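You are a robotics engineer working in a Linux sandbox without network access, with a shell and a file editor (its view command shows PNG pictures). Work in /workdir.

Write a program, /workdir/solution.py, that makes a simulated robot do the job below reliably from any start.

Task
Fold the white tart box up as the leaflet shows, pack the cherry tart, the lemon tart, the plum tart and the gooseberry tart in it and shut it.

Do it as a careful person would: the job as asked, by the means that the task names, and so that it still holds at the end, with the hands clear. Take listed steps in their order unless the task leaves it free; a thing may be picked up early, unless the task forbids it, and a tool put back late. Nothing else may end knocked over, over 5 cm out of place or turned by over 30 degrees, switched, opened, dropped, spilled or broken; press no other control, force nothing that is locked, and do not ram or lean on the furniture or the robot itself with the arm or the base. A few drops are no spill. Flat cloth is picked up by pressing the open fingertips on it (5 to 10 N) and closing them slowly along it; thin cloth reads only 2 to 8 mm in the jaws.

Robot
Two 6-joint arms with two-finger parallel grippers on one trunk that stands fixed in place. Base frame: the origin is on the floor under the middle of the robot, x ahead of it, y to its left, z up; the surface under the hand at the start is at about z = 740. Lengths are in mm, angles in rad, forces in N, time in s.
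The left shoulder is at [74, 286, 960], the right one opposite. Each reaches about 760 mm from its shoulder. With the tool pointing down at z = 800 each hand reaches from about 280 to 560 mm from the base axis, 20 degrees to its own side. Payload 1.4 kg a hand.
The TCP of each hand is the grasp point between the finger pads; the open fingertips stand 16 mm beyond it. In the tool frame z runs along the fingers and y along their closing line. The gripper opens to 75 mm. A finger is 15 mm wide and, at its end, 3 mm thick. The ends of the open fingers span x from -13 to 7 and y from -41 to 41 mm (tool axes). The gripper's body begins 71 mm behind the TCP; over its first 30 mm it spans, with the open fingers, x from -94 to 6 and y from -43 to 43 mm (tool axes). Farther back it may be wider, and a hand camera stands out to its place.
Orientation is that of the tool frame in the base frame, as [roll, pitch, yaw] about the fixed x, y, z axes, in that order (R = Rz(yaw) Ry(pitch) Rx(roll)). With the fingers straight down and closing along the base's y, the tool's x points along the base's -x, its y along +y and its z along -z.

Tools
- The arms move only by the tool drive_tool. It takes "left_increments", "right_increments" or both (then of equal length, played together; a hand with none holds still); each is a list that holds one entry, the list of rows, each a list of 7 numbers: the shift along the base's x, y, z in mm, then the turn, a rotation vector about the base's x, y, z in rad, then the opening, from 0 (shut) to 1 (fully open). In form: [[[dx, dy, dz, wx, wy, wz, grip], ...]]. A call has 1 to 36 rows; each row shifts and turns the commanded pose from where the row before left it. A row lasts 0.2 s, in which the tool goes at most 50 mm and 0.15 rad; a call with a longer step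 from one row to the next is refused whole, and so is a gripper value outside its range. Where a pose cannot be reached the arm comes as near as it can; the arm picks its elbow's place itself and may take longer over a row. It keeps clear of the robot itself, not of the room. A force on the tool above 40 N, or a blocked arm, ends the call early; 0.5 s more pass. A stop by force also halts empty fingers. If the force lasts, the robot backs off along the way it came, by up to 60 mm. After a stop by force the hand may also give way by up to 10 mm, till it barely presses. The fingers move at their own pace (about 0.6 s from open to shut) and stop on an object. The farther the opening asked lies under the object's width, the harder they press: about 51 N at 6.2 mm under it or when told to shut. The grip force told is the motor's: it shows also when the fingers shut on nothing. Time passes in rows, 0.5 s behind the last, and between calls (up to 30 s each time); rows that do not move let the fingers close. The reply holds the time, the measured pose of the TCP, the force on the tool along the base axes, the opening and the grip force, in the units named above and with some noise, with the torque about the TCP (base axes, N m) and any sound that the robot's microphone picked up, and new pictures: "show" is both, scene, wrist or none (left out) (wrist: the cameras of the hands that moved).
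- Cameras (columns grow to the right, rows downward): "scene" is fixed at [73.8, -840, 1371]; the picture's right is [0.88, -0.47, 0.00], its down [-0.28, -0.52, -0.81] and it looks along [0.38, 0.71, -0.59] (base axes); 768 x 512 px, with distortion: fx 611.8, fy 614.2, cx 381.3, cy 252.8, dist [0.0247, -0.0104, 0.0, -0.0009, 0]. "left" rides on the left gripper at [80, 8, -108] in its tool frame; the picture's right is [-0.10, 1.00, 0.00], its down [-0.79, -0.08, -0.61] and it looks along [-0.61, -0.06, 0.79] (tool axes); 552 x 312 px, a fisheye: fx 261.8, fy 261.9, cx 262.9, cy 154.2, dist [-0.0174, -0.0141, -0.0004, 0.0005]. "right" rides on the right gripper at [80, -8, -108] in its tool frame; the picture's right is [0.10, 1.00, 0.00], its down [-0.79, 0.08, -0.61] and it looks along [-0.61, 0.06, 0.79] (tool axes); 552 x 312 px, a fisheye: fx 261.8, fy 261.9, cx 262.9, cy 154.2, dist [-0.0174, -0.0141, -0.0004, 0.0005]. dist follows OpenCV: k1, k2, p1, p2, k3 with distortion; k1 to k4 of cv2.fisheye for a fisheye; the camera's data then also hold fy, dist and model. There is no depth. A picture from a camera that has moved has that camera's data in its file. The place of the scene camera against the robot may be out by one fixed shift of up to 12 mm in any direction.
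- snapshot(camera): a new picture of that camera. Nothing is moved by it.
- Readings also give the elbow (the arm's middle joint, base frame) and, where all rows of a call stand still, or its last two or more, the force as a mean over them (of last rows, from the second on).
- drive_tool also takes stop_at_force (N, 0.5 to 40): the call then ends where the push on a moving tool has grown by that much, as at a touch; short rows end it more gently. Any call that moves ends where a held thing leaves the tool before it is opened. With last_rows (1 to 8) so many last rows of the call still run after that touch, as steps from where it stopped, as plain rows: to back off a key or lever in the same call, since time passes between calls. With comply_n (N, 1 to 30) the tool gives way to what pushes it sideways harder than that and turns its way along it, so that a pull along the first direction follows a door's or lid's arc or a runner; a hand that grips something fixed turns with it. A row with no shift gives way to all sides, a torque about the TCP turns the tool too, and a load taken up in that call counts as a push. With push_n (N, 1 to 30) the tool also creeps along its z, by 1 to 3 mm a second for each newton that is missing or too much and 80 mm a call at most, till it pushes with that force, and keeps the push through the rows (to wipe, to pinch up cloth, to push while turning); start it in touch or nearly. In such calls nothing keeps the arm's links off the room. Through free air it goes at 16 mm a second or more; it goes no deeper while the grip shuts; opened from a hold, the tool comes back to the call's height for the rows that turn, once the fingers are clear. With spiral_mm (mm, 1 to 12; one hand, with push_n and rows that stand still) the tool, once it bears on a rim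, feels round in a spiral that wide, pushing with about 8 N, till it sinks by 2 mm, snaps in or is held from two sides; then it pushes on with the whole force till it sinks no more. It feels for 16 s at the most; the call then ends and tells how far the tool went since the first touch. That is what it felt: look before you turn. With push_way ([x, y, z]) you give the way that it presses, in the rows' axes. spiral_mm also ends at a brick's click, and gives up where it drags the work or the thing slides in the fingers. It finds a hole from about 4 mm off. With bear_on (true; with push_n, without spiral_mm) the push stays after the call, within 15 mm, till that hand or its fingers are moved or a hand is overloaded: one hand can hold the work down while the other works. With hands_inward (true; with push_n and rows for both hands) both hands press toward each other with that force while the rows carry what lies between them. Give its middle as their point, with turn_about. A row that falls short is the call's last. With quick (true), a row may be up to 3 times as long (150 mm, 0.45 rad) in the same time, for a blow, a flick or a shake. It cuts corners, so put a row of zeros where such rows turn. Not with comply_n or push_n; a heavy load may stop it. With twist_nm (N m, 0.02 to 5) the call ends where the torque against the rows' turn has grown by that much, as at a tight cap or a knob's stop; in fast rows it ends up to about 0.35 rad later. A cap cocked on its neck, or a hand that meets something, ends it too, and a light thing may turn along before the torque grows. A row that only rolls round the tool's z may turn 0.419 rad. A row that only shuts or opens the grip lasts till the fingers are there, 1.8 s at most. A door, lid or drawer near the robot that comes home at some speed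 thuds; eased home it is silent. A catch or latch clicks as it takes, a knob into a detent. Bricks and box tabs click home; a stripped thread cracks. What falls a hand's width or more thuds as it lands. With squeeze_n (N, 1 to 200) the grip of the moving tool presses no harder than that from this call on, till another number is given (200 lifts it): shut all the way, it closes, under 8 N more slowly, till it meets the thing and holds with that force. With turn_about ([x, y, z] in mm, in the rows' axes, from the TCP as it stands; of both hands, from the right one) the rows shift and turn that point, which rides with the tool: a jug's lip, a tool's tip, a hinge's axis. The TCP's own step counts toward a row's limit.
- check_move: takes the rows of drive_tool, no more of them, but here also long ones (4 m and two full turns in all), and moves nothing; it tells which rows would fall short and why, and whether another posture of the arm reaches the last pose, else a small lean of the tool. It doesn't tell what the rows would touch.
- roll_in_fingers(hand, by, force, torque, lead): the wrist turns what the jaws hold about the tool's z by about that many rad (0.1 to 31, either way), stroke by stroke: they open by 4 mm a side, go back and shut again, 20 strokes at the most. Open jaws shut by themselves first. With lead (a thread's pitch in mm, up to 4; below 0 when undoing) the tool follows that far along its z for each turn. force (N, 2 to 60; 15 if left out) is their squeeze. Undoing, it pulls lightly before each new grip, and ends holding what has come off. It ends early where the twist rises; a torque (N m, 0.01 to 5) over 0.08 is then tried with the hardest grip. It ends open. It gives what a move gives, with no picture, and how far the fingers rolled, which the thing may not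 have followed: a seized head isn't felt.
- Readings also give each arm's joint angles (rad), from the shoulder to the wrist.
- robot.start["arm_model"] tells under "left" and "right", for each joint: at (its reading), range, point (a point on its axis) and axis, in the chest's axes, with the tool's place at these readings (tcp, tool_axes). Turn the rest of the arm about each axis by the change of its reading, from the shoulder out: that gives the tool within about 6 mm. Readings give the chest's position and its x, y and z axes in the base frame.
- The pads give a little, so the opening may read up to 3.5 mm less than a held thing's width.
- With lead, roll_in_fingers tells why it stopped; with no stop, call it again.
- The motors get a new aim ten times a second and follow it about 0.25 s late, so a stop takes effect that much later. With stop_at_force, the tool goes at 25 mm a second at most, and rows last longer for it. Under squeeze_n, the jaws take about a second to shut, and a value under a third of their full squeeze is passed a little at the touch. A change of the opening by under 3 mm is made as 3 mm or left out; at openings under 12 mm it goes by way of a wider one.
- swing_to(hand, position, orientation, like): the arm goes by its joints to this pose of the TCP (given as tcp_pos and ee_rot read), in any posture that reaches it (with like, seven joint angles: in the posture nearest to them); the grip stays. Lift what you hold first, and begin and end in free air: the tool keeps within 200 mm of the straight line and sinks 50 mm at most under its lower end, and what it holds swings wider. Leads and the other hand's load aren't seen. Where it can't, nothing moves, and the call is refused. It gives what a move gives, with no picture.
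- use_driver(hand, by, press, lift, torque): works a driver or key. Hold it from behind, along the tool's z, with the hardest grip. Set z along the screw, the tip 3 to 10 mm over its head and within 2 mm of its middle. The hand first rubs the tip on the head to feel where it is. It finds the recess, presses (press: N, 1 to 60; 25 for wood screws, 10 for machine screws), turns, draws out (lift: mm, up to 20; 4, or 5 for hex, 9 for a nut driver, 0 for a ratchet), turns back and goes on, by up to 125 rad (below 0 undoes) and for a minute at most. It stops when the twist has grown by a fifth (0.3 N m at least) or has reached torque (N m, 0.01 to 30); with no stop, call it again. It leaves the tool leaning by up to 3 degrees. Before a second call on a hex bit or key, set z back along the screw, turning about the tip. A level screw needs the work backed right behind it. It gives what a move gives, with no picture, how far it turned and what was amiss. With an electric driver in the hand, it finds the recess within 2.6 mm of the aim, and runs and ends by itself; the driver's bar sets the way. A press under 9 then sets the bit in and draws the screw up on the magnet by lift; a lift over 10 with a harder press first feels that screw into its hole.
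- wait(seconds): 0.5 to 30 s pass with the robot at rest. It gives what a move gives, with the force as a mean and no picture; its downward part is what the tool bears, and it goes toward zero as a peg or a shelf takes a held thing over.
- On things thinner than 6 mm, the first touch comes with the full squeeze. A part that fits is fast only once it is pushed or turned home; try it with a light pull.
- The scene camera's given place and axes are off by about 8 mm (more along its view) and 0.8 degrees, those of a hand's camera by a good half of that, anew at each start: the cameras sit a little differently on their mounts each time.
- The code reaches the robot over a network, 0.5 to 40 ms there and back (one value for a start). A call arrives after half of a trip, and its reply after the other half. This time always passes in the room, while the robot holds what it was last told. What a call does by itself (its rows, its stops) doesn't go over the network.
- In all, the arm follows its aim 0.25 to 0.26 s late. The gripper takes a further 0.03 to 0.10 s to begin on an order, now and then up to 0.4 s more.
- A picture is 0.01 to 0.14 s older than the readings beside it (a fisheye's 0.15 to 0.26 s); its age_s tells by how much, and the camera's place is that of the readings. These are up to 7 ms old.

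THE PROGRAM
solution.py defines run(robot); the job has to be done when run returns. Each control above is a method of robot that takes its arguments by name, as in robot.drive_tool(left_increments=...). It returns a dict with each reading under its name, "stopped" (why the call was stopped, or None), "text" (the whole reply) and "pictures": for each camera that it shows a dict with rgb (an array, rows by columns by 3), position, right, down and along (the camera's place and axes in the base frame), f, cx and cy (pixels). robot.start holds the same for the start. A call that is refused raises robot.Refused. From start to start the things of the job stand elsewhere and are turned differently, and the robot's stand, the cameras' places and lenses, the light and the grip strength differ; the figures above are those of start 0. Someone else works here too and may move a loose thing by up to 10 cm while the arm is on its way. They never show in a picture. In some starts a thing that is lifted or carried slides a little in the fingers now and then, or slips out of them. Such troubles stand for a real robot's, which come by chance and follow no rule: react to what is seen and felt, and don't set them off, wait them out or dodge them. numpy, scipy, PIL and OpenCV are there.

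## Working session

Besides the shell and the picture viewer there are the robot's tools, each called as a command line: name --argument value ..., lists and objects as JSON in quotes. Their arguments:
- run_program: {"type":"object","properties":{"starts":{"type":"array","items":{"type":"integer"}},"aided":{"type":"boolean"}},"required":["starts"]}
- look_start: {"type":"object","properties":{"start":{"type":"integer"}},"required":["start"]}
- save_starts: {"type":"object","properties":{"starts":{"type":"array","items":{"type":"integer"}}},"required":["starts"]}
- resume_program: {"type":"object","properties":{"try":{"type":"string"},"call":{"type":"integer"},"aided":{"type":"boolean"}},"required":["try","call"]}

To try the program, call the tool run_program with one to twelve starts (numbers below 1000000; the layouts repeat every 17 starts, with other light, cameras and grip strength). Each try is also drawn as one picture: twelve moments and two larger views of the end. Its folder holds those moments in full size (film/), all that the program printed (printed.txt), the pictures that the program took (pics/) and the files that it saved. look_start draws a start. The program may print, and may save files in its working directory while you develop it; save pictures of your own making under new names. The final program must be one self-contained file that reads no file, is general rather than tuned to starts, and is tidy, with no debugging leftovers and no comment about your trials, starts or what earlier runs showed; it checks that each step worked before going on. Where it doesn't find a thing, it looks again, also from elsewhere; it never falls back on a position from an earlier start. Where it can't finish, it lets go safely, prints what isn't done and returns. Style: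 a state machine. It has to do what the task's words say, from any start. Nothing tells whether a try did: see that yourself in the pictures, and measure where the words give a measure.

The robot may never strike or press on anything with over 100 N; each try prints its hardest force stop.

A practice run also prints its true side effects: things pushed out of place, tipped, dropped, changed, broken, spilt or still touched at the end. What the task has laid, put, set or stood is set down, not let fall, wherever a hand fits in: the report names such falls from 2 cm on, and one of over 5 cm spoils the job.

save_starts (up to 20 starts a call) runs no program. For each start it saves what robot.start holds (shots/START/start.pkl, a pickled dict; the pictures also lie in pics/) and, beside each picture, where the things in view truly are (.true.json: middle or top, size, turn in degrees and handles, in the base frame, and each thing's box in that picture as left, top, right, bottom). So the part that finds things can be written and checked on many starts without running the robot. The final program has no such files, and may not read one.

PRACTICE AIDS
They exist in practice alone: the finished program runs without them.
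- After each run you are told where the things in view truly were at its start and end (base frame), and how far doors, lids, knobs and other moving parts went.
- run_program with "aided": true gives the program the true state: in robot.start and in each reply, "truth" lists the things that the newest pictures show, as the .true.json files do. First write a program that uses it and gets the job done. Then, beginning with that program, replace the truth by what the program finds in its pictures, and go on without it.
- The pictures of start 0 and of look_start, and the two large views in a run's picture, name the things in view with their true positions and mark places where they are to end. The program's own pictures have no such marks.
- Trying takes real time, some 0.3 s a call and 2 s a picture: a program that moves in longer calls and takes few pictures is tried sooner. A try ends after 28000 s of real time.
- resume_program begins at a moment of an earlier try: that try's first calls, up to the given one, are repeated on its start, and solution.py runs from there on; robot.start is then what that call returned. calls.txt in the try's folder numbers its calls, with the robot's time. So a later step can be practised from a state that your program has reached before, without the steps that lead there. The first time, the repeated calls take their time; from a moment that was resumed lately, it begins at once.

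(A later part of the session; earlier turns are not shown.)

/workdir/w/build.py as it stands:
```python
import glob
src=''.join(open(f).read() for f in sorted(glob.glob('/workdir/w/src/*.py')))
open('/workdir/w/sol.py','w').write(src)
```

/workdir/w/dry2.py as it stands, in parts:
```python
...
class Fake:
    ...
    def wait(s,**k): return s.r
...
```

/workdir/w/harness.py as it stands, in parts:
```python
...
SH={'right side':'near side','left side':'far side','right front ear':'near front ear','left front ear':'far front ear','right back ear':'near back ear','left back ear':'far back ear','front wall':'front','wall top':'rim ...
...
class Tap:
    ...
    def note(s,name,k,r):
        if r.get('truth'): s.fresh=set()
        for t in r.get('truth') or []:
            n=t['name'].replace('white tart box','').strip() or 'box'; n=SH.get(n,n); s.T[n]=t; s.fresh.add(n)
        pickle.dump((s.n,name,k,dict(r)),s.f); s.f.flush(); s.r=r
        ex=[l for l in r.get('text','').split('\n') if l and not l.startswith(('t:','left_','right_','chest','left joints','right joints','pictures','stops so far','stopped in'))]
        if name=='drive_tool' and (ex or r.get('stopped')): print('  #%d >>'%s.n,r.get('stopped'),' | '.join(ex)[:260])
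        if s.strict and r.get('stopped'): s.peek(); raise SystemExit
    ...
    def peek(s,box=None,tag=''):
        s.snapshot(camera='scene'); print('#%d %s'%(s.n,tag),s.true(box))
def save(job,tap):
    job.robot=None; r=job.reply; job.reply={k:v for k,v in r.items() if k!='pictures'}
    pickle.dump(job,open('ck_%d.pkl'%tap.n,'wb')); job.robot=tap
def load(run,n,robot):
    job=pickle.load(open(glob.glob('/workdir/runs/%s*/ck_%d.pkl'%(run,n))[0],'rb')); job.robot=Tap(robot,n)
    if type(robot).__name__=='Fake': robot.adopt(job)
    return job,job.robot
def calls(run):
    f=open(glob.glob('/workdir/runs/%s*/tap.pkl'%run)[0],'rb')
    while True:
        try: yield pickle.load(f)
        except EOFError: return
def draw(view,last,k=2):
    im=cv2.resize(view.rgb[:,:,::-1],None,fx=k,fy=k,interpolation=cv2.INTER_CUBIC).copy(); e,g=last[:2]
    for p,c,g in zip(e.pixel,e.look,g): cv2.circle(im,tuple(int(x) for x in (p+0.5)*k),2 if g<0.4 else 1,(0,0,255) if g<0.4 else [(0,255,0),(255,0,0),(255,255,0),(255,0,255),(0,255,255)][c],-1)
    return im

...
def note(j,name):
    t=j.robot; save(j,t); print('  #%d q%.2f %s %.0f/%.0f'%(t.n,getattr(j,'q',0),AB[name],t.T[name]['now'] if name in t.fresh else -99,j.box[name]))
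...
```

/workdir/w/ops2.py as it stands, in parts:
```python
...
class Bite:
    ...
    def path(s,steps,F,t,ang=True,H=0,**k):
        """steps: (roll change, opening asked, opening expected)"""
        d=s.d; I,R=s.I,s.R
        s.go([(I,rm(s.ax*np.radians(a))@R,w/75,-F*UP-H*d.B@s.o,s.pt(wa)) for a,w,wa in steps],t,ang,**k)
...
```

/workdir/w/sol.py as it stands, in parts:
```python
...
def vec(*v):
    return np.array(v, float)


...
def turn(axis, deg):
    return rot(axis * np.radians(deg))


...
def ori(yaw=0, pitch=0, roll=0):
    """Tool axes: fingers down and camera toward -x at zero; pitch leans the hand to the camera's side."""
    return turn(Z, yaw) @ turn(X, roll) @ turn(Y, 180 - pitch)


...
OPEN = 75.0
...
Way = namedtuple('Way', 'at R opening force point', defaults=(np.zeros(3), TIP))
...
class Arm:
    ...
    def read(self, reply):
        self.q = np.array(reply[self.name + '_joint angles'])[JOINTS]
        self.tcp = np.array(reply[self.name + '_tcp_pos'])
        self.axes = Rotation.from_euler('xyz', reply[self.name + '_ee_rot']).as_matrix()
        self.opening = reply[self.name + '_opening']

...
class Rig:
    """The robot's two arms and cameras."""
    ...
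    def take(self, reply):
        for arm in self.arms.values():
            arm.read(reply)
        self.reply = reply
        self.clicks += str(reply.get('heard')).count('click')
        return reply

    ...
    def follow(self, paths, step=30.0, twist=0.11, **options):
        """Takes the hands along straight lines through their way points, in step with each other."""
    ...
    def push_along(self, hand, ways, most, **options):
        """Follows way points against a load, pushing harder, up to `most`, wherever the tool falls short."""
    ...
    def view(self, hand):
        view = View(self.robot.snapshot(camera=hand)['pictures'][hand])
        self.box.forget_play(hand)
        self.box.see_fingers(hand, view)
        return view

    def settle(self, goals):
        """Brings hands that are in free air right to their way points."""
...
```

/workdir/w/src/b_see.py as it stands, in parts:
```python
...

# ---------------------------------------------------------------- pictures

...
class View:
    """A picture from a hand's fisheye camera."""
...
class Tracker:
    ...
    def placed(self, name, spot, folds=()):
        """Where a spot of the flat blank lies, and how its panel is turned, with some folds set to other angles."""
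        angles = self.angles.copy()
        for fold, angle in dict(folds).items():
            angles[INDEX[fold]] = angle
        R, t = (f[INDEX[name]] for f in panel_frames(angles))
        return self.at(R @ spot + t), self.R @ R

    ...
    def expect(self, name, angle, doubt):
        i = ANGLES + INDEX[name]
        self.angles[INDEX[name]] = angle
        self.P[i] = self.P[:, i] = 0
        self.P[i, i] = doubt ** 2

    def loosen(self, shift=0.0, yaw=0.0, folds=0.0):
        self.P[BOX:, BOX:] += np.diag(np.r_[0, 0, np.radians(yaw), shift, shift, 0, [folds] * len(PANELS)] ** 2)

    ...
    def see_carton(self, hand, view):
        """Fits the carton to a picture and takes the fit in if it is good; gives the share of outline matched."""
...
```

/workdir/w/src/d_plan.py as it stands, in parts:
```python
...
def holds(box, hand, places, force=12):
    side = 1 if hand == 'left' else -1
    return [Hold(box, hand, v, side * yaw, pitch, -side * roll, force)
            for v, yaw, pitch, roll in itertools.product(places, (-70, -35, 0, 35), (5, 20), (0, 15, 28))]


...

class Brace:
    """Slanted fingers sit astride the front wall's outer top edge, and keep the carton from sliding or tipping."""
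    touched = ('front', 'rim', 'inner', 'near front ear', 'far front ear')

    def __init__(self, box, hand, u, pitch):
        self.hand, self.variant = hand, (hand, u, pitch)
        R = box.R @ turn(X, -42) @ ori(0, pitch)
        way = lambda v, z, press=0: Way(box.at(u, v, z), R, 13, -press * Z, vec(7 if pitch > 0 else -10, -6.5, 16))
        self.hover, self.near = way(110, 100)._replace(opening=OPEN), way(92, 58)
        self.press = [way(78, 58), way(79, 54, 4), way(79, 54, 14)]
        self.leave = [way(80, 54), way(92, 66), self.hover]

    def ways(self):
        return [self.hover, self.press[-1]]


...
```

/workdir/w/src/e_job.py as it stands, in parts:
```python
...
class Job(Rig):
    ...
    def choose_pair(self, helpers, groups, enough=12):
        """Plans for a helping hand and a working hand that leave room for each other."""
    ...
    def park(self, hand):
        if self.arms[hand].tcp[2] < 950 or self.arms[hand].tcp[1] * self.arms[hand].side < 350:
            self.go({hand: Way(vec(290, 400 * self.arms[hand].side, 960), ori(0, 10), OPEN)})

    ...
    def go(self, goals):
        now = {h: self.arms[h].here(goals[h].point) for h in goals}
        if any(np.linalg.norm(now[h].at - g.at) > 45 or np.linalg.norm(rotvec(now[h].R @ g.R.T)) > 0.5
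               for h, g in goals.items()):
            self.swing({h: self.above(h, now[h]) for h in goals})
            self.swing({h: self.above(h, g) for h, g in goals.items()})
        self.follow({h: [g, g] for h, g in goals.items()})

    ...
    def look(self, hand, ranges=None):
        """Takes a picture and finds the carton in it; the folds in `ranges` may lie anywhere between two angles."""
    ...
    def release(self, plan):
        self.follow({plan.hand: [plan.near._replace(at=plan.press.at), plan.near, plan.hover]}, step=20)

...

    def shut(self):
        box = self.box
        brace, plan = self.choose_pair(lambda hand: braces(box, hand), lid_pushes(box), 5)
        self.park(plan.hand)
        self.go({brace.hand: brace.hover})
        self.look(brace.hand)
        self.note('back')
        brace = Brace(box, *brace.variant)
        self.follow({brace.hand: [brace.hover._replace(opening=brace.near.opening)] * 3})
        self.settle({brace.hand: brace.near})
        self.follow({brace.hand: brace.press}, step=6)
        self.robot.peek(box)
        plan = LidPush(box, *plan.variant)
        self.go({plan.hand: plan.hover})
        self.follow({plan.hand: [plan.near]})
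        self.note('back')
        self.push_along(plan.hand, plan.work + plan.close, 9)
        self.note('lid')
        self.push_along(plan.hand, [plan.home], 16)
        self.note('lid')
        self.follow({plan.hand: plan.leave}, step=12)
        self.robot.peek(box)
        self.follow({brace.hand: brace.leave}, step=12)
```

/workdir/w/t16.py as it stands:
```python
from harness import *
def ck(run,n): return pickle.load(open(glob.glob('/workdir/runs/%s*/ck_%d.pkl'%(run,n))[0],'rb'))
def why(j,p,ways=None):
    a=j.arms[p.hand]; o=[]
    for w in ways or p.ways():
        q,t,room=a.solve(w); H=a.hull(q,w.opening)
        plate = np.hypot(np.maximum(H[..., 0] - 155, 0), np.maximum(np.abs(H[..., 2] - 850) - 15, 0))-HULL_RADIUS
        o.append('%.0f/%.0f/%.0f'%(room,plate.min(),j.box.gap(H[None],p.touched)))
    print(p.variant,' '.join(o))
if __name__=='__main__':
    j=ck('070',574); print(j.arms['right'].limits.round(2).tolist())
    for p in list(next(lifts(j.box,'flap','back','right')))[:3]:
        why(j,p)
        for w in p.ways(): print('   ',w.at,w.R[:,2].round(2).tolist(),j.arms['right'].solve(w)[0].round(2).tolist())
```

resume_program --try "070_start14" --call 574 --aided true

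```text
start 14: the program ran to its end; ended at 1481 s after 88 calls; force stops 0; side effects: gk carton front is still touched; gk carton back is still touched; gk carton lid is still touched; picture: runs/073_start14/film.png
truly, at the start (base frame, mm): white tart box middle [415.0, 49.0, 741.0], turned 170.0 degrees; cherry tart middle [439.0, 442.0, 750.0], turned 147.0 degrees; white tart box inside top [414.0, 47.0, 743.0], turned 170.0 degrees; lemon tart middle [543.0, 374.0, 750.0], turned -117.0 degrees; plum tart middle [332.0, -359.0, 750.0], turned -134.0 degrees; gooseberry tart middle [640.0, -308.0, 750.0], turned 64.0 degrees; white tart box right front ear middle [330.0, 179.0, 741.0], turned to -0.0 degrees (shut 90.0, open 0.0); white tart box wall top middle [440.0, 187.0, 741.0], turned to -0.0 degrees (shut 90.0, open 0.0); white tart box front wall middle [435.0, 159.0, 741.0], turned to -0.0 degrees (shut 90.0, open 0.0); white tart box inner wall middle [445.0, 215.0, 741.0], turned to -0.0 degrees (shut 90.0, open 0.0); white tart box right lid wing middle [279.0, -153.0, 741.0], turned to 0.0 degrees (shut 90.0, open 0.0); white tart box right side middle [309.0, 68.0, 741.0], turned to -0.0 degrees (shut 90.0, open 0.0); white tart box right back ear middle [289.0, -42.0, 741.0], turned to 0.0 degrees (shut 90.0, open 0.0); white tart box lid middle [375.0, -167.0, 741.0], turned to 0.0 degrees (shut 90.0, open 0.0); white tart box back wall middle [394.0, -62.0, 741.0], turned to -0.0 degrees (shut 90.0, open 0.0); white tart box lid flap middle [356.0, -268.0, 741.0], turned to 0.0 degrees (shut 90.0, open 0.0)
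truly, at the end (base frame, mm): white tart box middle [422.0, 102.0, 826.0], turned 165.0 degrees; cherry tart middle [439.0, 442.0, 750.0], turned 147.0 degrees; white tart box inside top [422.0, 101.0, 828.0], turned 165.0 degrees; lemon tart middle [543.0, 374.0, 750.0], turned -117.0 degrees; plum tart middle [332.0, -359.0, 750.0], turned -134.0 degrees; gooseberry tart middle [640.0, -308.0, 750.0], turned 64.0 degrees; white tart box inner wall middle [444.0, 183.0, 832.0], turned to 93.2 degrees (shut 90.0, open 0.0); white tart box wall top middle [445.0, 193.0, 856.0], turned to 86.0 degrees (shut 90.0, open 0.0); white tart box front wall middle [446.0, 190.0, 830.0], turned to 89.5 degrees (shut 90.0, open 0.0); white tart box back wall middle [398.0, 27.0, 872.0], turned to 86.9 degrees (shut 90.0, open 0.0); white tart box right back ear middle [348.0, 45.0, 867.0], turned to 90.1 degrees (shut 90.0, open 0.0); white tart box right side middle [343.0, 130.0, 845.0], turned to 89.2 degrees (shut 90.0, open 0.0); white tart box left back ear middle [451.0, 18.0, 875.0], turned to 90.1 degrees (shut 90.0, open 0.0); white tart box left side middle [501.0, 88.0, 857.0], turned to 89.2 degrees (shut 90.0, open 0.0); white tart box right lid wing middle [331.0, 103.0, 962.0], turned to 84.9 degrees (shut 90.0, open 0.0); white tart box lid middle [401.0, 64.0, 972.0], turned to 12.0 degrees (shut 90.0, open 0.0)
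truly, parts that move: white tart box right front ear turns from 90 (shut) to 0 (open) degrees: -0 at the start, -0 to 89.6 on the way, 89.6 at the end; white tart box wall top turns from 90 (shut) to 0 (open) degrees: -0 at the start, -0 to 90.5 on the way, 86 at the end; white tart box front wall turns from 90 (shut) to 0 (open) degrees: -0 at the start, -0 to 89.6 on the way, 89.5 at the end; white tart box inner wall turns from 90 (shut) to 0 (open) degrees: -0 at the start, -0 to 98.9 on the way, 93.2 at the end; white tart box right lid wing turns from 90 (shut) to 0 (open) degrees: 0 at the start, 0 to 143.9 on the way, 84.9 at the end; white tart box right side turns from 90 (shut) to 0 (open) degrees: -0 at the start, -0 to 89.2 on the way, 89.2 at the end; white tart box right back ear turns from 90 (shut) to 0 (open) degrees: 0 at the start, 0 to 90.2 on the way, 90.1 at the end; white tart box lid turns from 90 (shut) to 0 (open) degrees: 0 at the start, -4.1 to 16.3 on the way, 12 at the end
  #578 q0.81 NW 72/75
r -208 0 5 38 plan 157 | th139 r25/23 w32/30 g0 in46 z-0 sl1  #590 q0.84 NW 86/87
pair 19 ('left', 20, 0, 5, -28, 15) ('near wing', 'right', -232, 5, 47, 66)
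  #603 q0.85 NW 86/87
#610  [385, 42] y-15 est [383, 34] y-15.8 li=-4/1 fl=104/105 NW=84/87 FW=?/88
  #614 q0.78 ba -99/26
#615  [385, 42] y-15 est [382, 34] y-16.3 ba=?/26 li=7/5 fl=104/106 NW=85/96 FW=?/88
pair 30 ('left', -15, 20) ('right', 0, 5)
  #622 q0.42 ba 24/26
#626  [385, 42] y-15 tilt8 est [382, 34] y-16.3 ba=24/26 li=7/5 fl=104/106 NW=?/96 FW=?/88
  #629 >> stopped in row 2 (left hand): the held thing left the tool; the commanded pose is now the measured one 
  #630 q0.42 ba 31/26
[ 1.6 -0.4 -0.4] [0. 0. 0.] w0 g41 #632  [393, 73] y-10 tilt28 ba=31 li=8 fl=104 NW=85
[-0.5 -1.9 -2.7] [-0.  -0.  -0.2] w0 g41 #636  [393, 73] y-10 tilt28 ba=31 li=8 fl=104 NW=85
[-0.   1.2  0.9] [ 0.1 -0.4  0.3] w0 g41 #639  [393, 73] y-10 tilt28 ba=31 li=8 fl=104 NW=85 FW=86
[ 0.9 -0.6  1.4] [ 0.1 -0.1  0. ] w0 g41 #641  [393, 73] y-10 tilt28 ba=31 li=8 fl=104 NW=85 FW=86
[0.1 1.3 2.3] [ 0.1 -0.6  0.4] w0 g40 #643  [393, 73] y-10 tilt28 ba=31 li=8 fl=104 NW=85 FW=86
[0.  0.6 2.2] [ 0.1 -0.6  1. ] w0 g41 #646  [393, 74] y-10 tilt29 ba=37 li=10 fl=104 NW=85 FW=86
[ 0.3  0.1 -2.8] [ 0.1 -0.2  1. ] w0 g40 #648  [393, 74] y-10 tilt29 ba=42 li=11 fl=104 NW=85 FW=86
[-1.  -3.1 -4.4] [ 0.3  2.1 -3.2] w0 g41 #652  [393, 73] y-9 tilt26 ba=58 li=10 NW=85 FW=86
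  #654 >> stopped in row 1 (left hand): the held thing left the tool; the commanded pose is now the measured one 
  #654 q0.42 li 11/5
[ 0.3 52.1 17. ] [ -0.8   8.7 -11.9] w0 g41 #658  [397, 80] y-9 tilt21 ba=90 li=16 NW=85 FW=86
  #658 q0.42 li 16/5
  #659 >> stopped in row 8 (left hand): the held thing left the tool; the commanded pose is now the measured one 
#660  [397, 89] y-10 tilt35 est [382, 34] y-16.3 ba=76/26 li=10/5 fl=?/106 NW=85/96 FW=86/88
#662  [422, 100] y-15 tilt15 est [382, 34] y-16.3 ba=87/26 li=12/5 fl=?/106 NW=85/96 FW=86/88
```

```bash
cd /workdir; python - <<'E'
p='w/src/d_plan.py'; s=open(p).read()
a=s.index('class Brace:')
s=s[:a]+'''class Stop:
    """Two fingertips stand against the front wall, so that the carton cannot slide away."""
    touched = ('front', 'rim', 'inner', 'near front ear', 'far front ear')

    def __init__(self, box, hand, yaw, pitch, roll):
        self.hand, self.variant = hand, (hand, yaw, pitch, roll)
        R = box.R @ turn(Y, roll) @ ori(yaw, pitch)
        way = lambda v, z, push=0.0: Way(box.at(0, v, z), R, 50, -push * box.R @ Y, vec(7 if pitch < 0 else -13, 0, 16))
        self.hover, self.near, self.press = way(115, 95)._replace(opening=OPEN), way(104, 36), way(90, 36)
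        self.firm = way(90, 36, 1.5)

    def ways(self):
        return [self.hover, self.press]


def stops(box, hand):
    return [Stop(box, hand, yaw, pitch, roll) for yaw, pitch in ((90, -25), (90, -35), (-90, 50)) for roll in (0, -8)]


class LidPush:
    """Shut fingers push on the lid from behind: first to stand the back wall up, later to shut the lid."""
    touched = ('back', 'lid', 'flap', 'near wing', 'far wing')

    def __init__(self, box, shutting, hand, pitch):
        self.hand, self.variant = hand, (hand, pitch)

        def way(back, lid, along, lean, off=0.0, push=0.0, drag=0.0):
            at, R = box.placed('lid', vec(0, -135.8 - along, -1.5 - off), {'back': back, 'lid': lid})
            return Way(at, box.R @ turn(X, lean) @ ori(0, pitch), 0, R @ vec(0, -drag, push), vec(0, 3, 16))

        back, lid = box['back'], box['lid']
        if shutting:
            self.near = way(back, lid, 100, 45, 30)
            self.hover = way(back, lid, 175, 40, 55)
            self.work = [way(a, lid + 10 * k, 90 - 25 * k, 45 - 10 * k, 8 - 8 * k, 2.5 * k, -0.6 * k)
                         for a, k in zip(np.linspace(back, 90, 5), np.linspace(0, 1, 5))]
            self.work += [way(91, a, 35 + 0.7 * a, 18 + (83 - a) / 3, 0, 3.5, a / 60) for a in (42, 52, 62, 70, 77, 83)]
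            self.home = way(91, 90, 105, 18, 0, 9, 2.5)
            self.leave = [way(90, 90, 105, 18, off) for off in (0, 12, 60)]
        else:
            self.near = way(back, lid, 178, 35, 25)
            self.hover = self.near._replace(at=self.near.at + box.R @ vec(0, -15, 70))
            self.work = [way(back + 4, lid, 152, 35, 14)] + [
                way(a, lid + 15 * k, 150 - 35 * k, 35, 14 - 14 * k, 1.5)
                for a, k in zip(np.linspace(back + 14, 88, 5), np.linspace(0, 1, 5))]
            self.home = way(91, 34, 85, 30, 0, 3)
            self.leave = [way(90, 25, 100, 33), way(70, 20, 125, 38), way(42, 15, 150, 42, 10), way(42, 15, 200, 35, 30)]

    def ways(self):
        return [self.hover, self.near] + self.work[::2] + [self.home, self.leave[-1]]


def lid_pushes(box, shutting):
    yield [LidPush(box, shutting, 'right', pitch) for pitch in (5, 20, -10)]
'''
open(p,'w').write(s)
p='w/src/e_job.py'; s=open(p).read()
a=s.index('    def shut(self):')
s=s[:a]+'''    def raise_lid(self):
        box = self.box
        hold, plan = self.choose_pair(lambda hand: [h for h in holds(box, hand, (45,), 15) if abs(h.variant[4]) > 20],
                                      lid_pushes(box, False))
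        self.park(plan.hand)
        hold = self.hold(hold)
        plan = LidPush(box, False, *plan.variant)
        self.go({plan.hand: plan.hover})
        self.follow({plan.hand: [plan.near] + plan.work + [plan.home]}, step=12)
        self.robot.peek(box)
        self.robot.wait(seconds=25)
        self.follow({plan.hand: plan.leave}, step=15)
        box.loosen(shift=3, yaw=1.5, folds=1)
        box.expect('back', 46, 8)
        box.expect('lid', 18, 8)
        self.release(hold)
        self.look(hold.hand)
        self.robot.peek(box)
        self.note('back')

    def shut(self):
        box = self.box
        stop, plan = self.choose_pair(lambda hand: stops(box, hand), lid_pushes(box, True), 5)
        self.go({stop.hand: stop.hover})
        self.look(stop.hand)
        self.note('back')
        stop, plan = Stop(box, *stop.variant), LidPush(box, True, *plan.variant)
        self.follow({stop.hand: [stop.hover, stop.near]})
        self.settle({stop.hand: stop.press})
        self.go({plan.hand: plan.hover})
        self.follow({plan.hand: [plan.near]})
        self.note('back')
        self.push_along(plan.hand, plan.work, 7)
        self.note('lid')
        self.push_along(plan.hand, [plan.home], 16)
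        self.note('lid')
        self.follow({plan.hand: plan.leave}, step=12)
        self.robot.peek(box)
        self.follow({stop.hand: [stop.near, stop.hover]}, step=12)
'''
open(p,'w').write(s)
E
cat > solution.py <<'E'
import sys; sys.path.insert(0,'/workdir/w')
from harness import *
def run(robot):
    j,tap=load('073',615,robot); Tap.strict=False; box=j.box; Tap.mute=('NBE','FBE','FS','FFE','NFE','NS','fr','ri','in')
    j.raise_lid(); j.shut(); tap.wait(seconds=10); tap.peek(box); save(j,tap)
E
python w/dry2.py | grep -v "^\[" | tail -30
```

```text
pair 10 ('left', 45, -70, 5, -28, 15) ('right', 5)
#628  [415, 47] y-10 est [382, 34] y-16.3 ba=-0/26 li=0/5 fl=0/106 NW=0/96 FW=?/88
#632  [415, 47] y-10 est [382, 34] y-16.3 ba=-0/46 li=0/18 fl=0/106 NW=0/96 FW=?/88
  #632 q0.78 ba -0/46
pair 40 ('left', 90, -35, 0) ('right', 5)
  #635 q0.78 ba -0/46
  #639 q0.78 ba -0/46
  #663 q0.78 li 0/18
  #667 q0.78 li 0/18
#669  [415, 47] y-10 est [382, 34] y-16.3 ba=-0/46 li=0/18 fl=0/106 NW=0/96 FW=?/88
#672  [415, 47] y-10 est [382, 34] y-16.3 ba=-0/46 li=0/18 fl=0/106 NW=0/96 FW=?/88
14 dry done 39 calls 227 rows 0 s
```

resume_program --try "073_start14" --call 615 --aided true

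```text
start 14: the program ran to its end; ended at 1533 s after 60 calls; force stops 0; side effects: gk carton lid is still touched; picture: runs/074_start14/film.png
truly, at the start (base frame, mm): white tart box middle [415.0, 49.0, 741.0], turned 170.0 degrees; cherry tart middle [439.0, 442.0, 750.0], turned 147.0 degrees; white tart box inside top [414.0, 47.0, 743.0], turned 170.0 degrees; lemon tart middle [543.0, 374.0, 750.0], turned -117.0 degrees; plum tart middle [332.0, -359.0, 750.0], turned -134.0 degrees; gooseberry tart middle [640.0, -308.0, 750.0], turned 64.0 degrees; white tart box right front ear middle [330.0, 179.0, 741.0], turned to -0.0 degrees (shut 90.0, open 0.0); white tart box wall top middle [440.0, 187.0, 741.0], turned to -0.0 degrees (shut 90.0, open 0.0); white tart box front wall middle [435.0, 159.0, 741.0], turned to -0.0 degrees (shut 90.0, open 0.0); white tart box inner wall middle [445.0, 215.0, 741.0], turned to -0.0 degrees (shut 90.0, open 0.0); white tart box right lid wing middle [279.0, -153.0, 741.0], turned to 0.0 degrees (shut 90.0, open 0.0); white tart box right side middle [309.0, 68.0, 741.0], turned to -0.0 degrees (shut 90.0, open 0.0); white tart box right back ear middle [289.0, -42.0, 741.0], turned to 0.0 degrees (shut 90.0, open 0.0); white tart box lid middle [375.0, -167.0, 741.0], turned to 0.0 degrees (shut 90.0, open 0.0); white tart box back wall middle [394.0, -62.0, 741.0], turned to -0.0 degrees (shut 90.0, open 0.0); white tart box lid flap middle [356.0, -268.0, 741.0], turned to 0.0 degrees (shut 90.0, open 0.0)
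truly, at the end (base frame, mm): white tart box middle [387.0, 45.0, 742.0], turned 165.0 degrees; cherry tart middle [439.0, 442.0, 750.0], turned 147.0 degrees; white tart box inside top [386.0, 43.0, 743.0], turned 165.0 degrees; lemon tart middle [543.0, 374.0, 750.0], turned -117.0 degrees; plum tart middle [332.0, -359.0, 750.0], turned -134.0 degrees; gooseberry tart middle [640.0, -308.0, 750.0], turned 64.0 degrees; white tart box lid middle [381.0, 25.0, 831.0], turned to 67.3 degrees (shut 90.0, open 0.0); white tart box lid flap middle [402.0, 100.0, 850.0], turned to 102.1 degrees (shut 90.0, open 0.0); white tart box wall top middle [409.0, 125.0, 793.0], turned to 80.2 degrees (shut 90.0, open 0.0); white tart box front wall middle [410.0, 128.0, 767.0], turned to 89.5 degrees (shut 90.0, open 0.0); white tart box inner wall middle [408.0, 122.0, 768.0], turned to 98.9 degrees (shut 90.0, open 0.0); white tart box left lid wing middle [460.0, 16.0, 816.0], turned to 87.5 degrees (shut 90.0, open 0.0); white tart box right lid wing middle [310.0, 58.0, 816.0], turned to 87.5 degrees (shut 90.0, open 0.0); white tart box right front ear middle [358.0, 139.0, 767.0], turned to 89.6 degrees (shut 90.0, open 0.0); white tart box left side middle [465.0, 23.0, 767.0], turned to 89.5 degrees (shut 90.0, open 0.0); white tart box right side middle [308.0, 66.0, 767.0], turned to 89.5 degrees (shut 90.0, open 0.0)
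truly, parts that move: white tart box right front ear turns from 90 (shut) to 0 (open) degrees: -0 at the start, -0 to 89.6 on the way, 89.6 at the end; white tart box wall top turns from 90 (shut) to 0 (open) degrees: -0 at the start, -0 to 80.2 on the way, 80.2 at the end; white tart box front wall turns from 90 (shut) to 0 (open) degrees: -0 at the start, -0 to 89.6 on the way, 89.5 at the end; white tart box inner wall turns from 90 (shut) to 0 (open) degrees: -0 at the start, -0 to 98.9 on the way, 98.9 at the end; white tart box right lid wing turns from 90 (shut) to 0 (open) degrees: 0 at the start, 0 to 143.9 on the way, 87.5 at the end; white tart box right side turns from 90 (shut) to 0 (open) degrees: -0 at the start, -0 to 89.5 on the way, 89.5 at the end; white tart box right back ear turns from 90 (shut) to 0 (open) degrees: 0 at the start, 0 to 90.1 on the way, 90.1 at the end; white tart box lid turns from 90 (shut) to 0 (open) degrees: 0 at the start, -4.1 to 92.2 on the way, 67.3 at the end
pair 10 ('left', 45, -70, 5, -28, 15) ('right', 5)
#629  [385, 42] y-15 est [382, 34] y-16.4 ba=90/26 li=35/5 fl=102/106 NW=85/96 FW=86/87
#634  [385, 42] y-15 est [382, 34] y-16.4 ba=?/46 li=17/18 fl=101/106 NW=?/96 FW=?/87
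  #634 q0.17 ba -99/46
pair 40 ('left', 90, -35, 0) ('right', 5)
  #638 q0.42 ba -99/46
  #643 q0.42 ba -99/46
[ 0.1 -0.6 -0.1] [0. 0. 0.] w0 g45 #645  [385, 39] y-16 ba=44 li=17 fl=101 NW=85 FW=86
[-0.6 -1.8 -0.2] [-0.   0.3  0.2] w0 g44 #647  [385, 39] y-16 ba=56 li=18 fl=101 NW=85 FW=86
[-0.1 -1.  -0.8] [-0.1 -0.   0.5] w0 g44 #649  [385, 39] y-16 ba=68 li=20 fl=101 NW=85 FW=86
[0.  0.4 0.7] [-0.1  0.2 -0.1] w0 g44 #651  [385, 39] y-16 ba=79 li=22 fl=101 NW=85 FW=86
[1.2 3.2 3.1] [-0.1  0.4 -0.7] w0 g45 #653  [385, 39] y-16 ba=90 li=24 fl=101 NW=85 FW=86
[0.2 0.9 0.7] [-0.1  1.8 -0.7] w0 g44 #655  [386, 41] y-16 ba=90 li=40 fl=101 NW=85 FW=86
[0.1 2.9 2.6] [-0.2  2.3 -1.1] w0 g45 #658  [387, 43] y-16 ba=90 li=50 fl=101 NW=86 FW=86
[ 1.1 -3.2 -1. ] [-0.3  2.2 -1.2] w0 g45 #660  [387, 43] y-15 ba=90 li=62 fl=101 NW=87 FW=87
[-0.1 -0.7 -0.2] [-0.1  1.4 -1.3] w0 g45 #662  [387, 43] y-15 ba=90 li=70 fl=101 NW=87 FW=87
[-0.4 -0.7  1. ] [-0.1  1.1 -1.5] w0 g45 #664  [387, 43] y-15 ba=90 li=78 fl=101 NW=87 FW=88
[ 0.2  2.2 -0.1] [-0.2  0.6 -1.3] w0 g44 #666  [387, 43] y-15 ba=90 li=84 fl=101 NW=88 FW=88
  #666 q0.42 li 84/18
[0.4 9.9 0.2] [ -0.2   5.7 -11.6] w0 g44 #670  [387, 43] y-15 ba=91 li=92 fl=102 NW=88 FW=88
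  #670 q0.42 li 92/18
#672  [387, 43] y-15 est [382, 34] y-16.4 ba=85/46 li=70/18 fl=102/106 NW=88/96 FW=88/87
#675  [387, 43] y-15 est [382, 34] y-16.4 ba=84/46 li=67/18 fl=102/106 NW=88/96 FW=88/87
```

```bash
cd /workdir/w; cat > t17.py <<'E'
from t16 import *
def cases(run):
    C=list(calls(run)); out=[]
    cks=sorted(int(f.split('_')[-1][:-4]) for f in glob.glob('/workdir/runs/%s*/ck_*.pkl'%run))
    for i,(n,name,k,r) in enumerate(C):
        if name=='snapshot' and k['camera']!='scene':
            m=min(cks,key=lambda c:abs(c-n-0.1)); T={}
            for _,_,_,r2 in C[::-1]+C[:i+1]:
                for t in r2.get('truth') or []:
                    if 'now' in t: T[SH.get(t['name'].replace('white tart box','').strip())]=t['now']
            yield n,m,k['camera'],r,T
if __name__=='__main__':
    run=sys.argv[1]; ims=[]
    for n,m,h,r,T in cases(run):
        if str(n) not in sys.argv[2:]: continue
        j=ck(run,m); j.clicks=0; j.take(r); j.arms[h].torque*=0; v=View(r['pictures'][h])
        for k,a in T.items(): j.box.expect(k,a,3 if abs(a)>1 else 0.5)
        j.box.loosen(3,1); q=j.box.see_carton(h,v); e,g=j.box.last[:2]
        print(n,'q%.2f'%q,[(int((e.look==k).sum()),round(float(g[e.look==k].mean()),2)) for k in range(5) if (e.look==k).any()]); ims.append(draw(v,j.box.last,1.6))
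    cv2.imwrite('m.png',np.vstack(ims[-3:]))
E
grep snapshot ../runs/074_start14/calls.txt | tail -24 | head -8; python t17.py 074 633 638
```

```text
597 1384.6 s snapshot
603 1394.3 s snapshot
610 1406.5 s snapshot
613 1426.3 s snapshot
615 1429.2 s snapshot
622 1441.0 s snapshot
629 1455.8 s snapshot
633 1488.5 s snapshotTraceback (most recent call last):
  File "/workdir/w/t17.py", line 16, in <module>
    j=ck(run,m); j.clicks=0; j.take(r); j.arms[h].torque*=0; v=View(r['pictures'][h])
                             ~~~~~~^^^
  File "/workdir/w/sol.py", line 691, in take
    arm.read(reply)
    ~~~~~~~~^^^^^^^
  File "/workdir/w/sol.py", line 102, in read
    self.q = np.array(reply[self.name + '_joint angles'])[JOINTS]
                      ~~~~~^^^^^^^^^^^^^^^^^^^^^^^^^^^^^
KeyError: 'left_joint angles'
```

View /workdir/w/m.png

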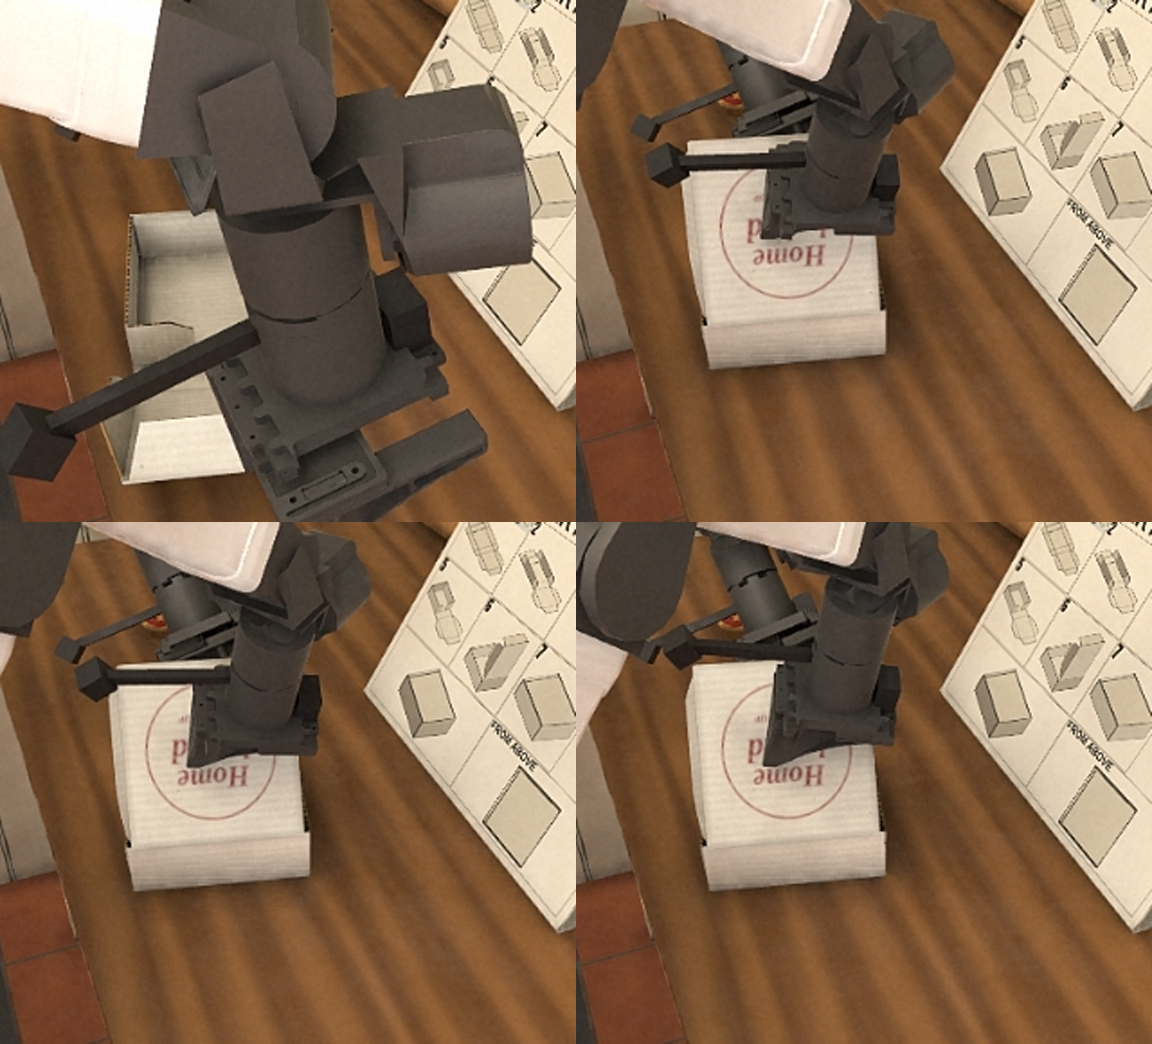

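```bash
cd /workdir/w; sed -i "s/yield n,m,k\['camera'\],r,T/yield n,m,k['camera'],{**[c[3] for c in C[:i] if 'left_opening' in c[3]][-1],**r},T/" t17.py
cat >> harness.py <<'E'
_view=Rig.view
def view(j,hand):
    v=_view(j,hand); t=j.robot
    if type(t.robot).__name__!='Fake':
        j.box.last=None; pickle.dump((t.n,hand,j.box,t.r['pictures'][hand],{n:x for n,x in t.T.items()},set(t.fresh)),open('look_%d.pkl'%t.n,'wb'))
    return v
Rig.view=view
E
python t17.py 074 633 638
```

```text
633 q0.40 [(40, 0.52), (4, 0.22), (54, 0.44)]
638 q0.41 [(30, 0.56), (55, 0.57)]
```

View /workdir/w/m.png

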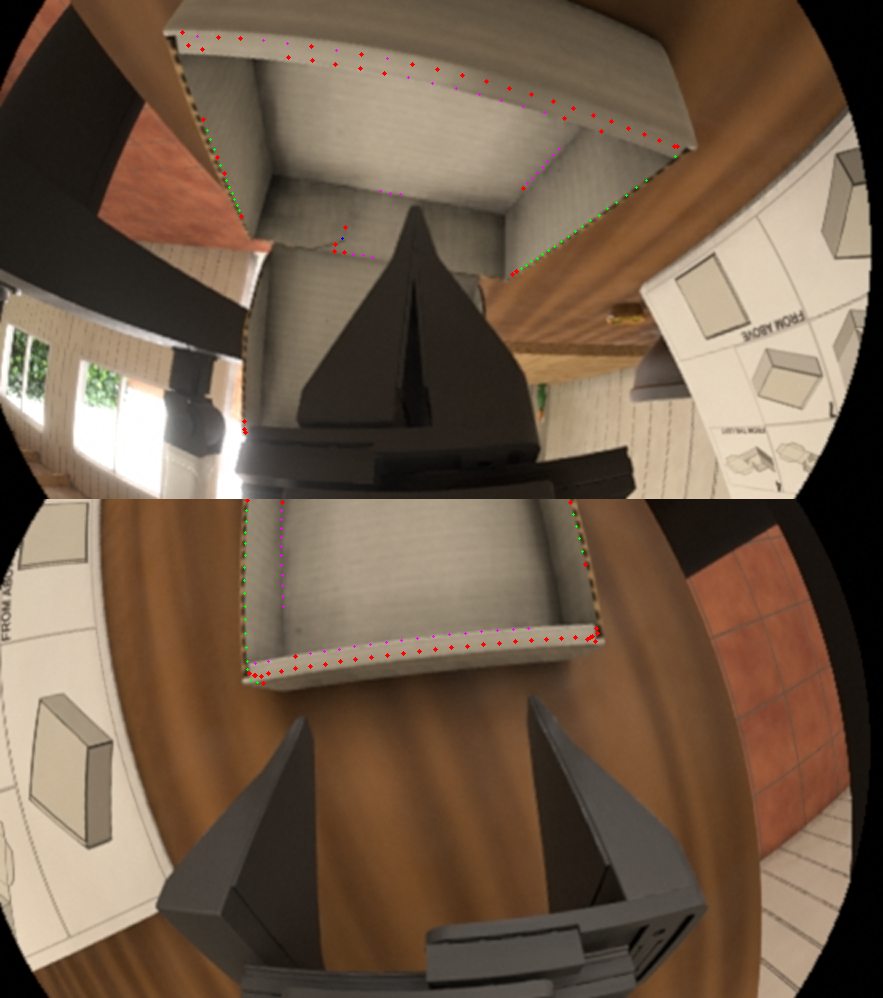

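```bash
cd /workdir/w; cat > t18.py <<'E'
from t17 import *
def maps(p):
    log=np.log(cv2.GaussianBlur(p['rgb'].astype(np.float32),(0,0),0.7)+4); lum,warm=log.mean(2),log[...,0]-log[...,2]
    b=lum>np.percentile(lum,88); return lum-np.median(lum[b]),warm-np.percentile(warm[b],30),np.median(lum[b]),np.percentile(warm[b],30),log[...,1]-(log[...,0]+log[...,2])/2
P={}
for run in ('074','071'):
    for n,m,h,r,T in cases(run): P[run,n]=r['pictures'][h]
for key,pts in ((('074',633),dict(front=(300,20),front2=(380,45),rim=(270,48),floor=(260,85),back=(200,130),lid=(190,200),side=(330,110),finger=(240,220),table=(460,40),table2=(380,150),base=(40,130),tiles=(100,125),leaf=(480,160))),
               (('074',638),dict(front=(270,102),rim=(270,93),floor=(270,40),shadow=(270,115),table=(270,200),fingerlit=(385,210),finger=(180,230),side=(350,50))),
               (('071',603),dict(front=(302,100),floor=(220,80),shadow=(320,100),table=(450,100),finger=(160,240),flap=(55,105),ear=(140,40),board=(95,170)))):
    lum,warm,L,W,g=maps(P[key]); print(key,'ref %.0f %.2f'%(np.exp(L),W),' '.join('%s %.2f/%.2f'%(k,lum[y-1:y+2,x-1:x+2].mean(),warm[y-1:y+2,x-1:x+2].mean()) for k,(x,y) in pts.items()))
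for s in range(0,17,2):
    st=pickle.load(open('../shots/%d/start.pkl'%s,'rb')); o=[]
    for h in HANDS:
        lum,warm,L,W,g=maps(st['pictures'][h]); f=np.s_[290:305,230:300]; t=(warm>0.45)
        o.append('ref %.0f %.2f hand %.2f/%.2f table %.2f/%.2f'%(np.exp(L),W,np.median(lum[f]),np.median(warm[f]),np.median(lum[t]),np.median(warm[t])))
    print(s,' | '.join(o))
E
python t18.py
```

```text
('074', 633) ref 208 0.19 front -0.79/0.18 front2 -0.81/0.18 rim -0.34/0.06 floor -0.23/0.05 back -0.80/0.10 lid -0.58/0.10 side -0.56/0.07 finger -1.63/0.12 table -1.18/0.71 table2 -0.95/0.75 base -1.88/0.09 tiles -0.83/0.69 leaf -0.00/0.01
('074', 638) ref 198 0.21 front -0.84/0.18 rim -0.27/0.04 floor -0.23/0.04 shadow -1.57/0.56 table -1.14/0.63 fingerlit -0.87/-0.07 finger -1.58/0.10 side -1.17/0.12
('071', 603) ref 183 0.21 front -0.81/0.16 floor -0.10/0.03 shadow -1.52/0.72 table -1.00/0.77 finger -1.73/0.16 flap -0.62/0.10 ear -0.82/0.09 board -0.89/0.67
0 ref 166 0.19 hand -1.34/-0.03 table -0.99/0.69 | ref 176 0.14 hand -1.25/-0.03 table -0.91/0.67
2 ref 191 0.12 hand -1.58/-0.03 table -0.89/0.69 | ref 166 0.16 hand -1.71/-0.02 table -0.81/0.66
4 ref 205 0.15 hand -1.40/-0.01 table -0.85/0.68 | ref 203 0.26 hand -1.87/0.10 table -0.80/0.69
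6 ref 189 0.13 hand -1.16/-0.05 table -0.94/0.67 | ref 181 0.10 hand -1.64/-0.01 table -0.87/0.67
8 ref 168 0.21 hand -1.25/-0.02 table -1.00/0.73 | ref 182 0.26 hand -1.27/-0.00 table -0.92/0.71
10 ref 167 0.17 hand -1.20/-0.02 table -0.85/0.68 | ref 153 0.13 hand -1.27/-0.03 table -0.85/0.68
12 ref 150 0.11 hand -1.54/-0.04 table -0.86/0.66 | ref 157 0.22 hand -0.59/0.01 table -0.87/0.68
14 ref 210 0.21 hand -1.21/-0.01 table -0.99/0.71 | ref 176 0.19 hand -1.25/-0.01 table -0.89/0.70
16 ref 227 0.26 hand -1.43/0.03 table -0.89/0.75 | ref 188 0.25 hand -1.33/-0.02 table -0.81/0.67
```

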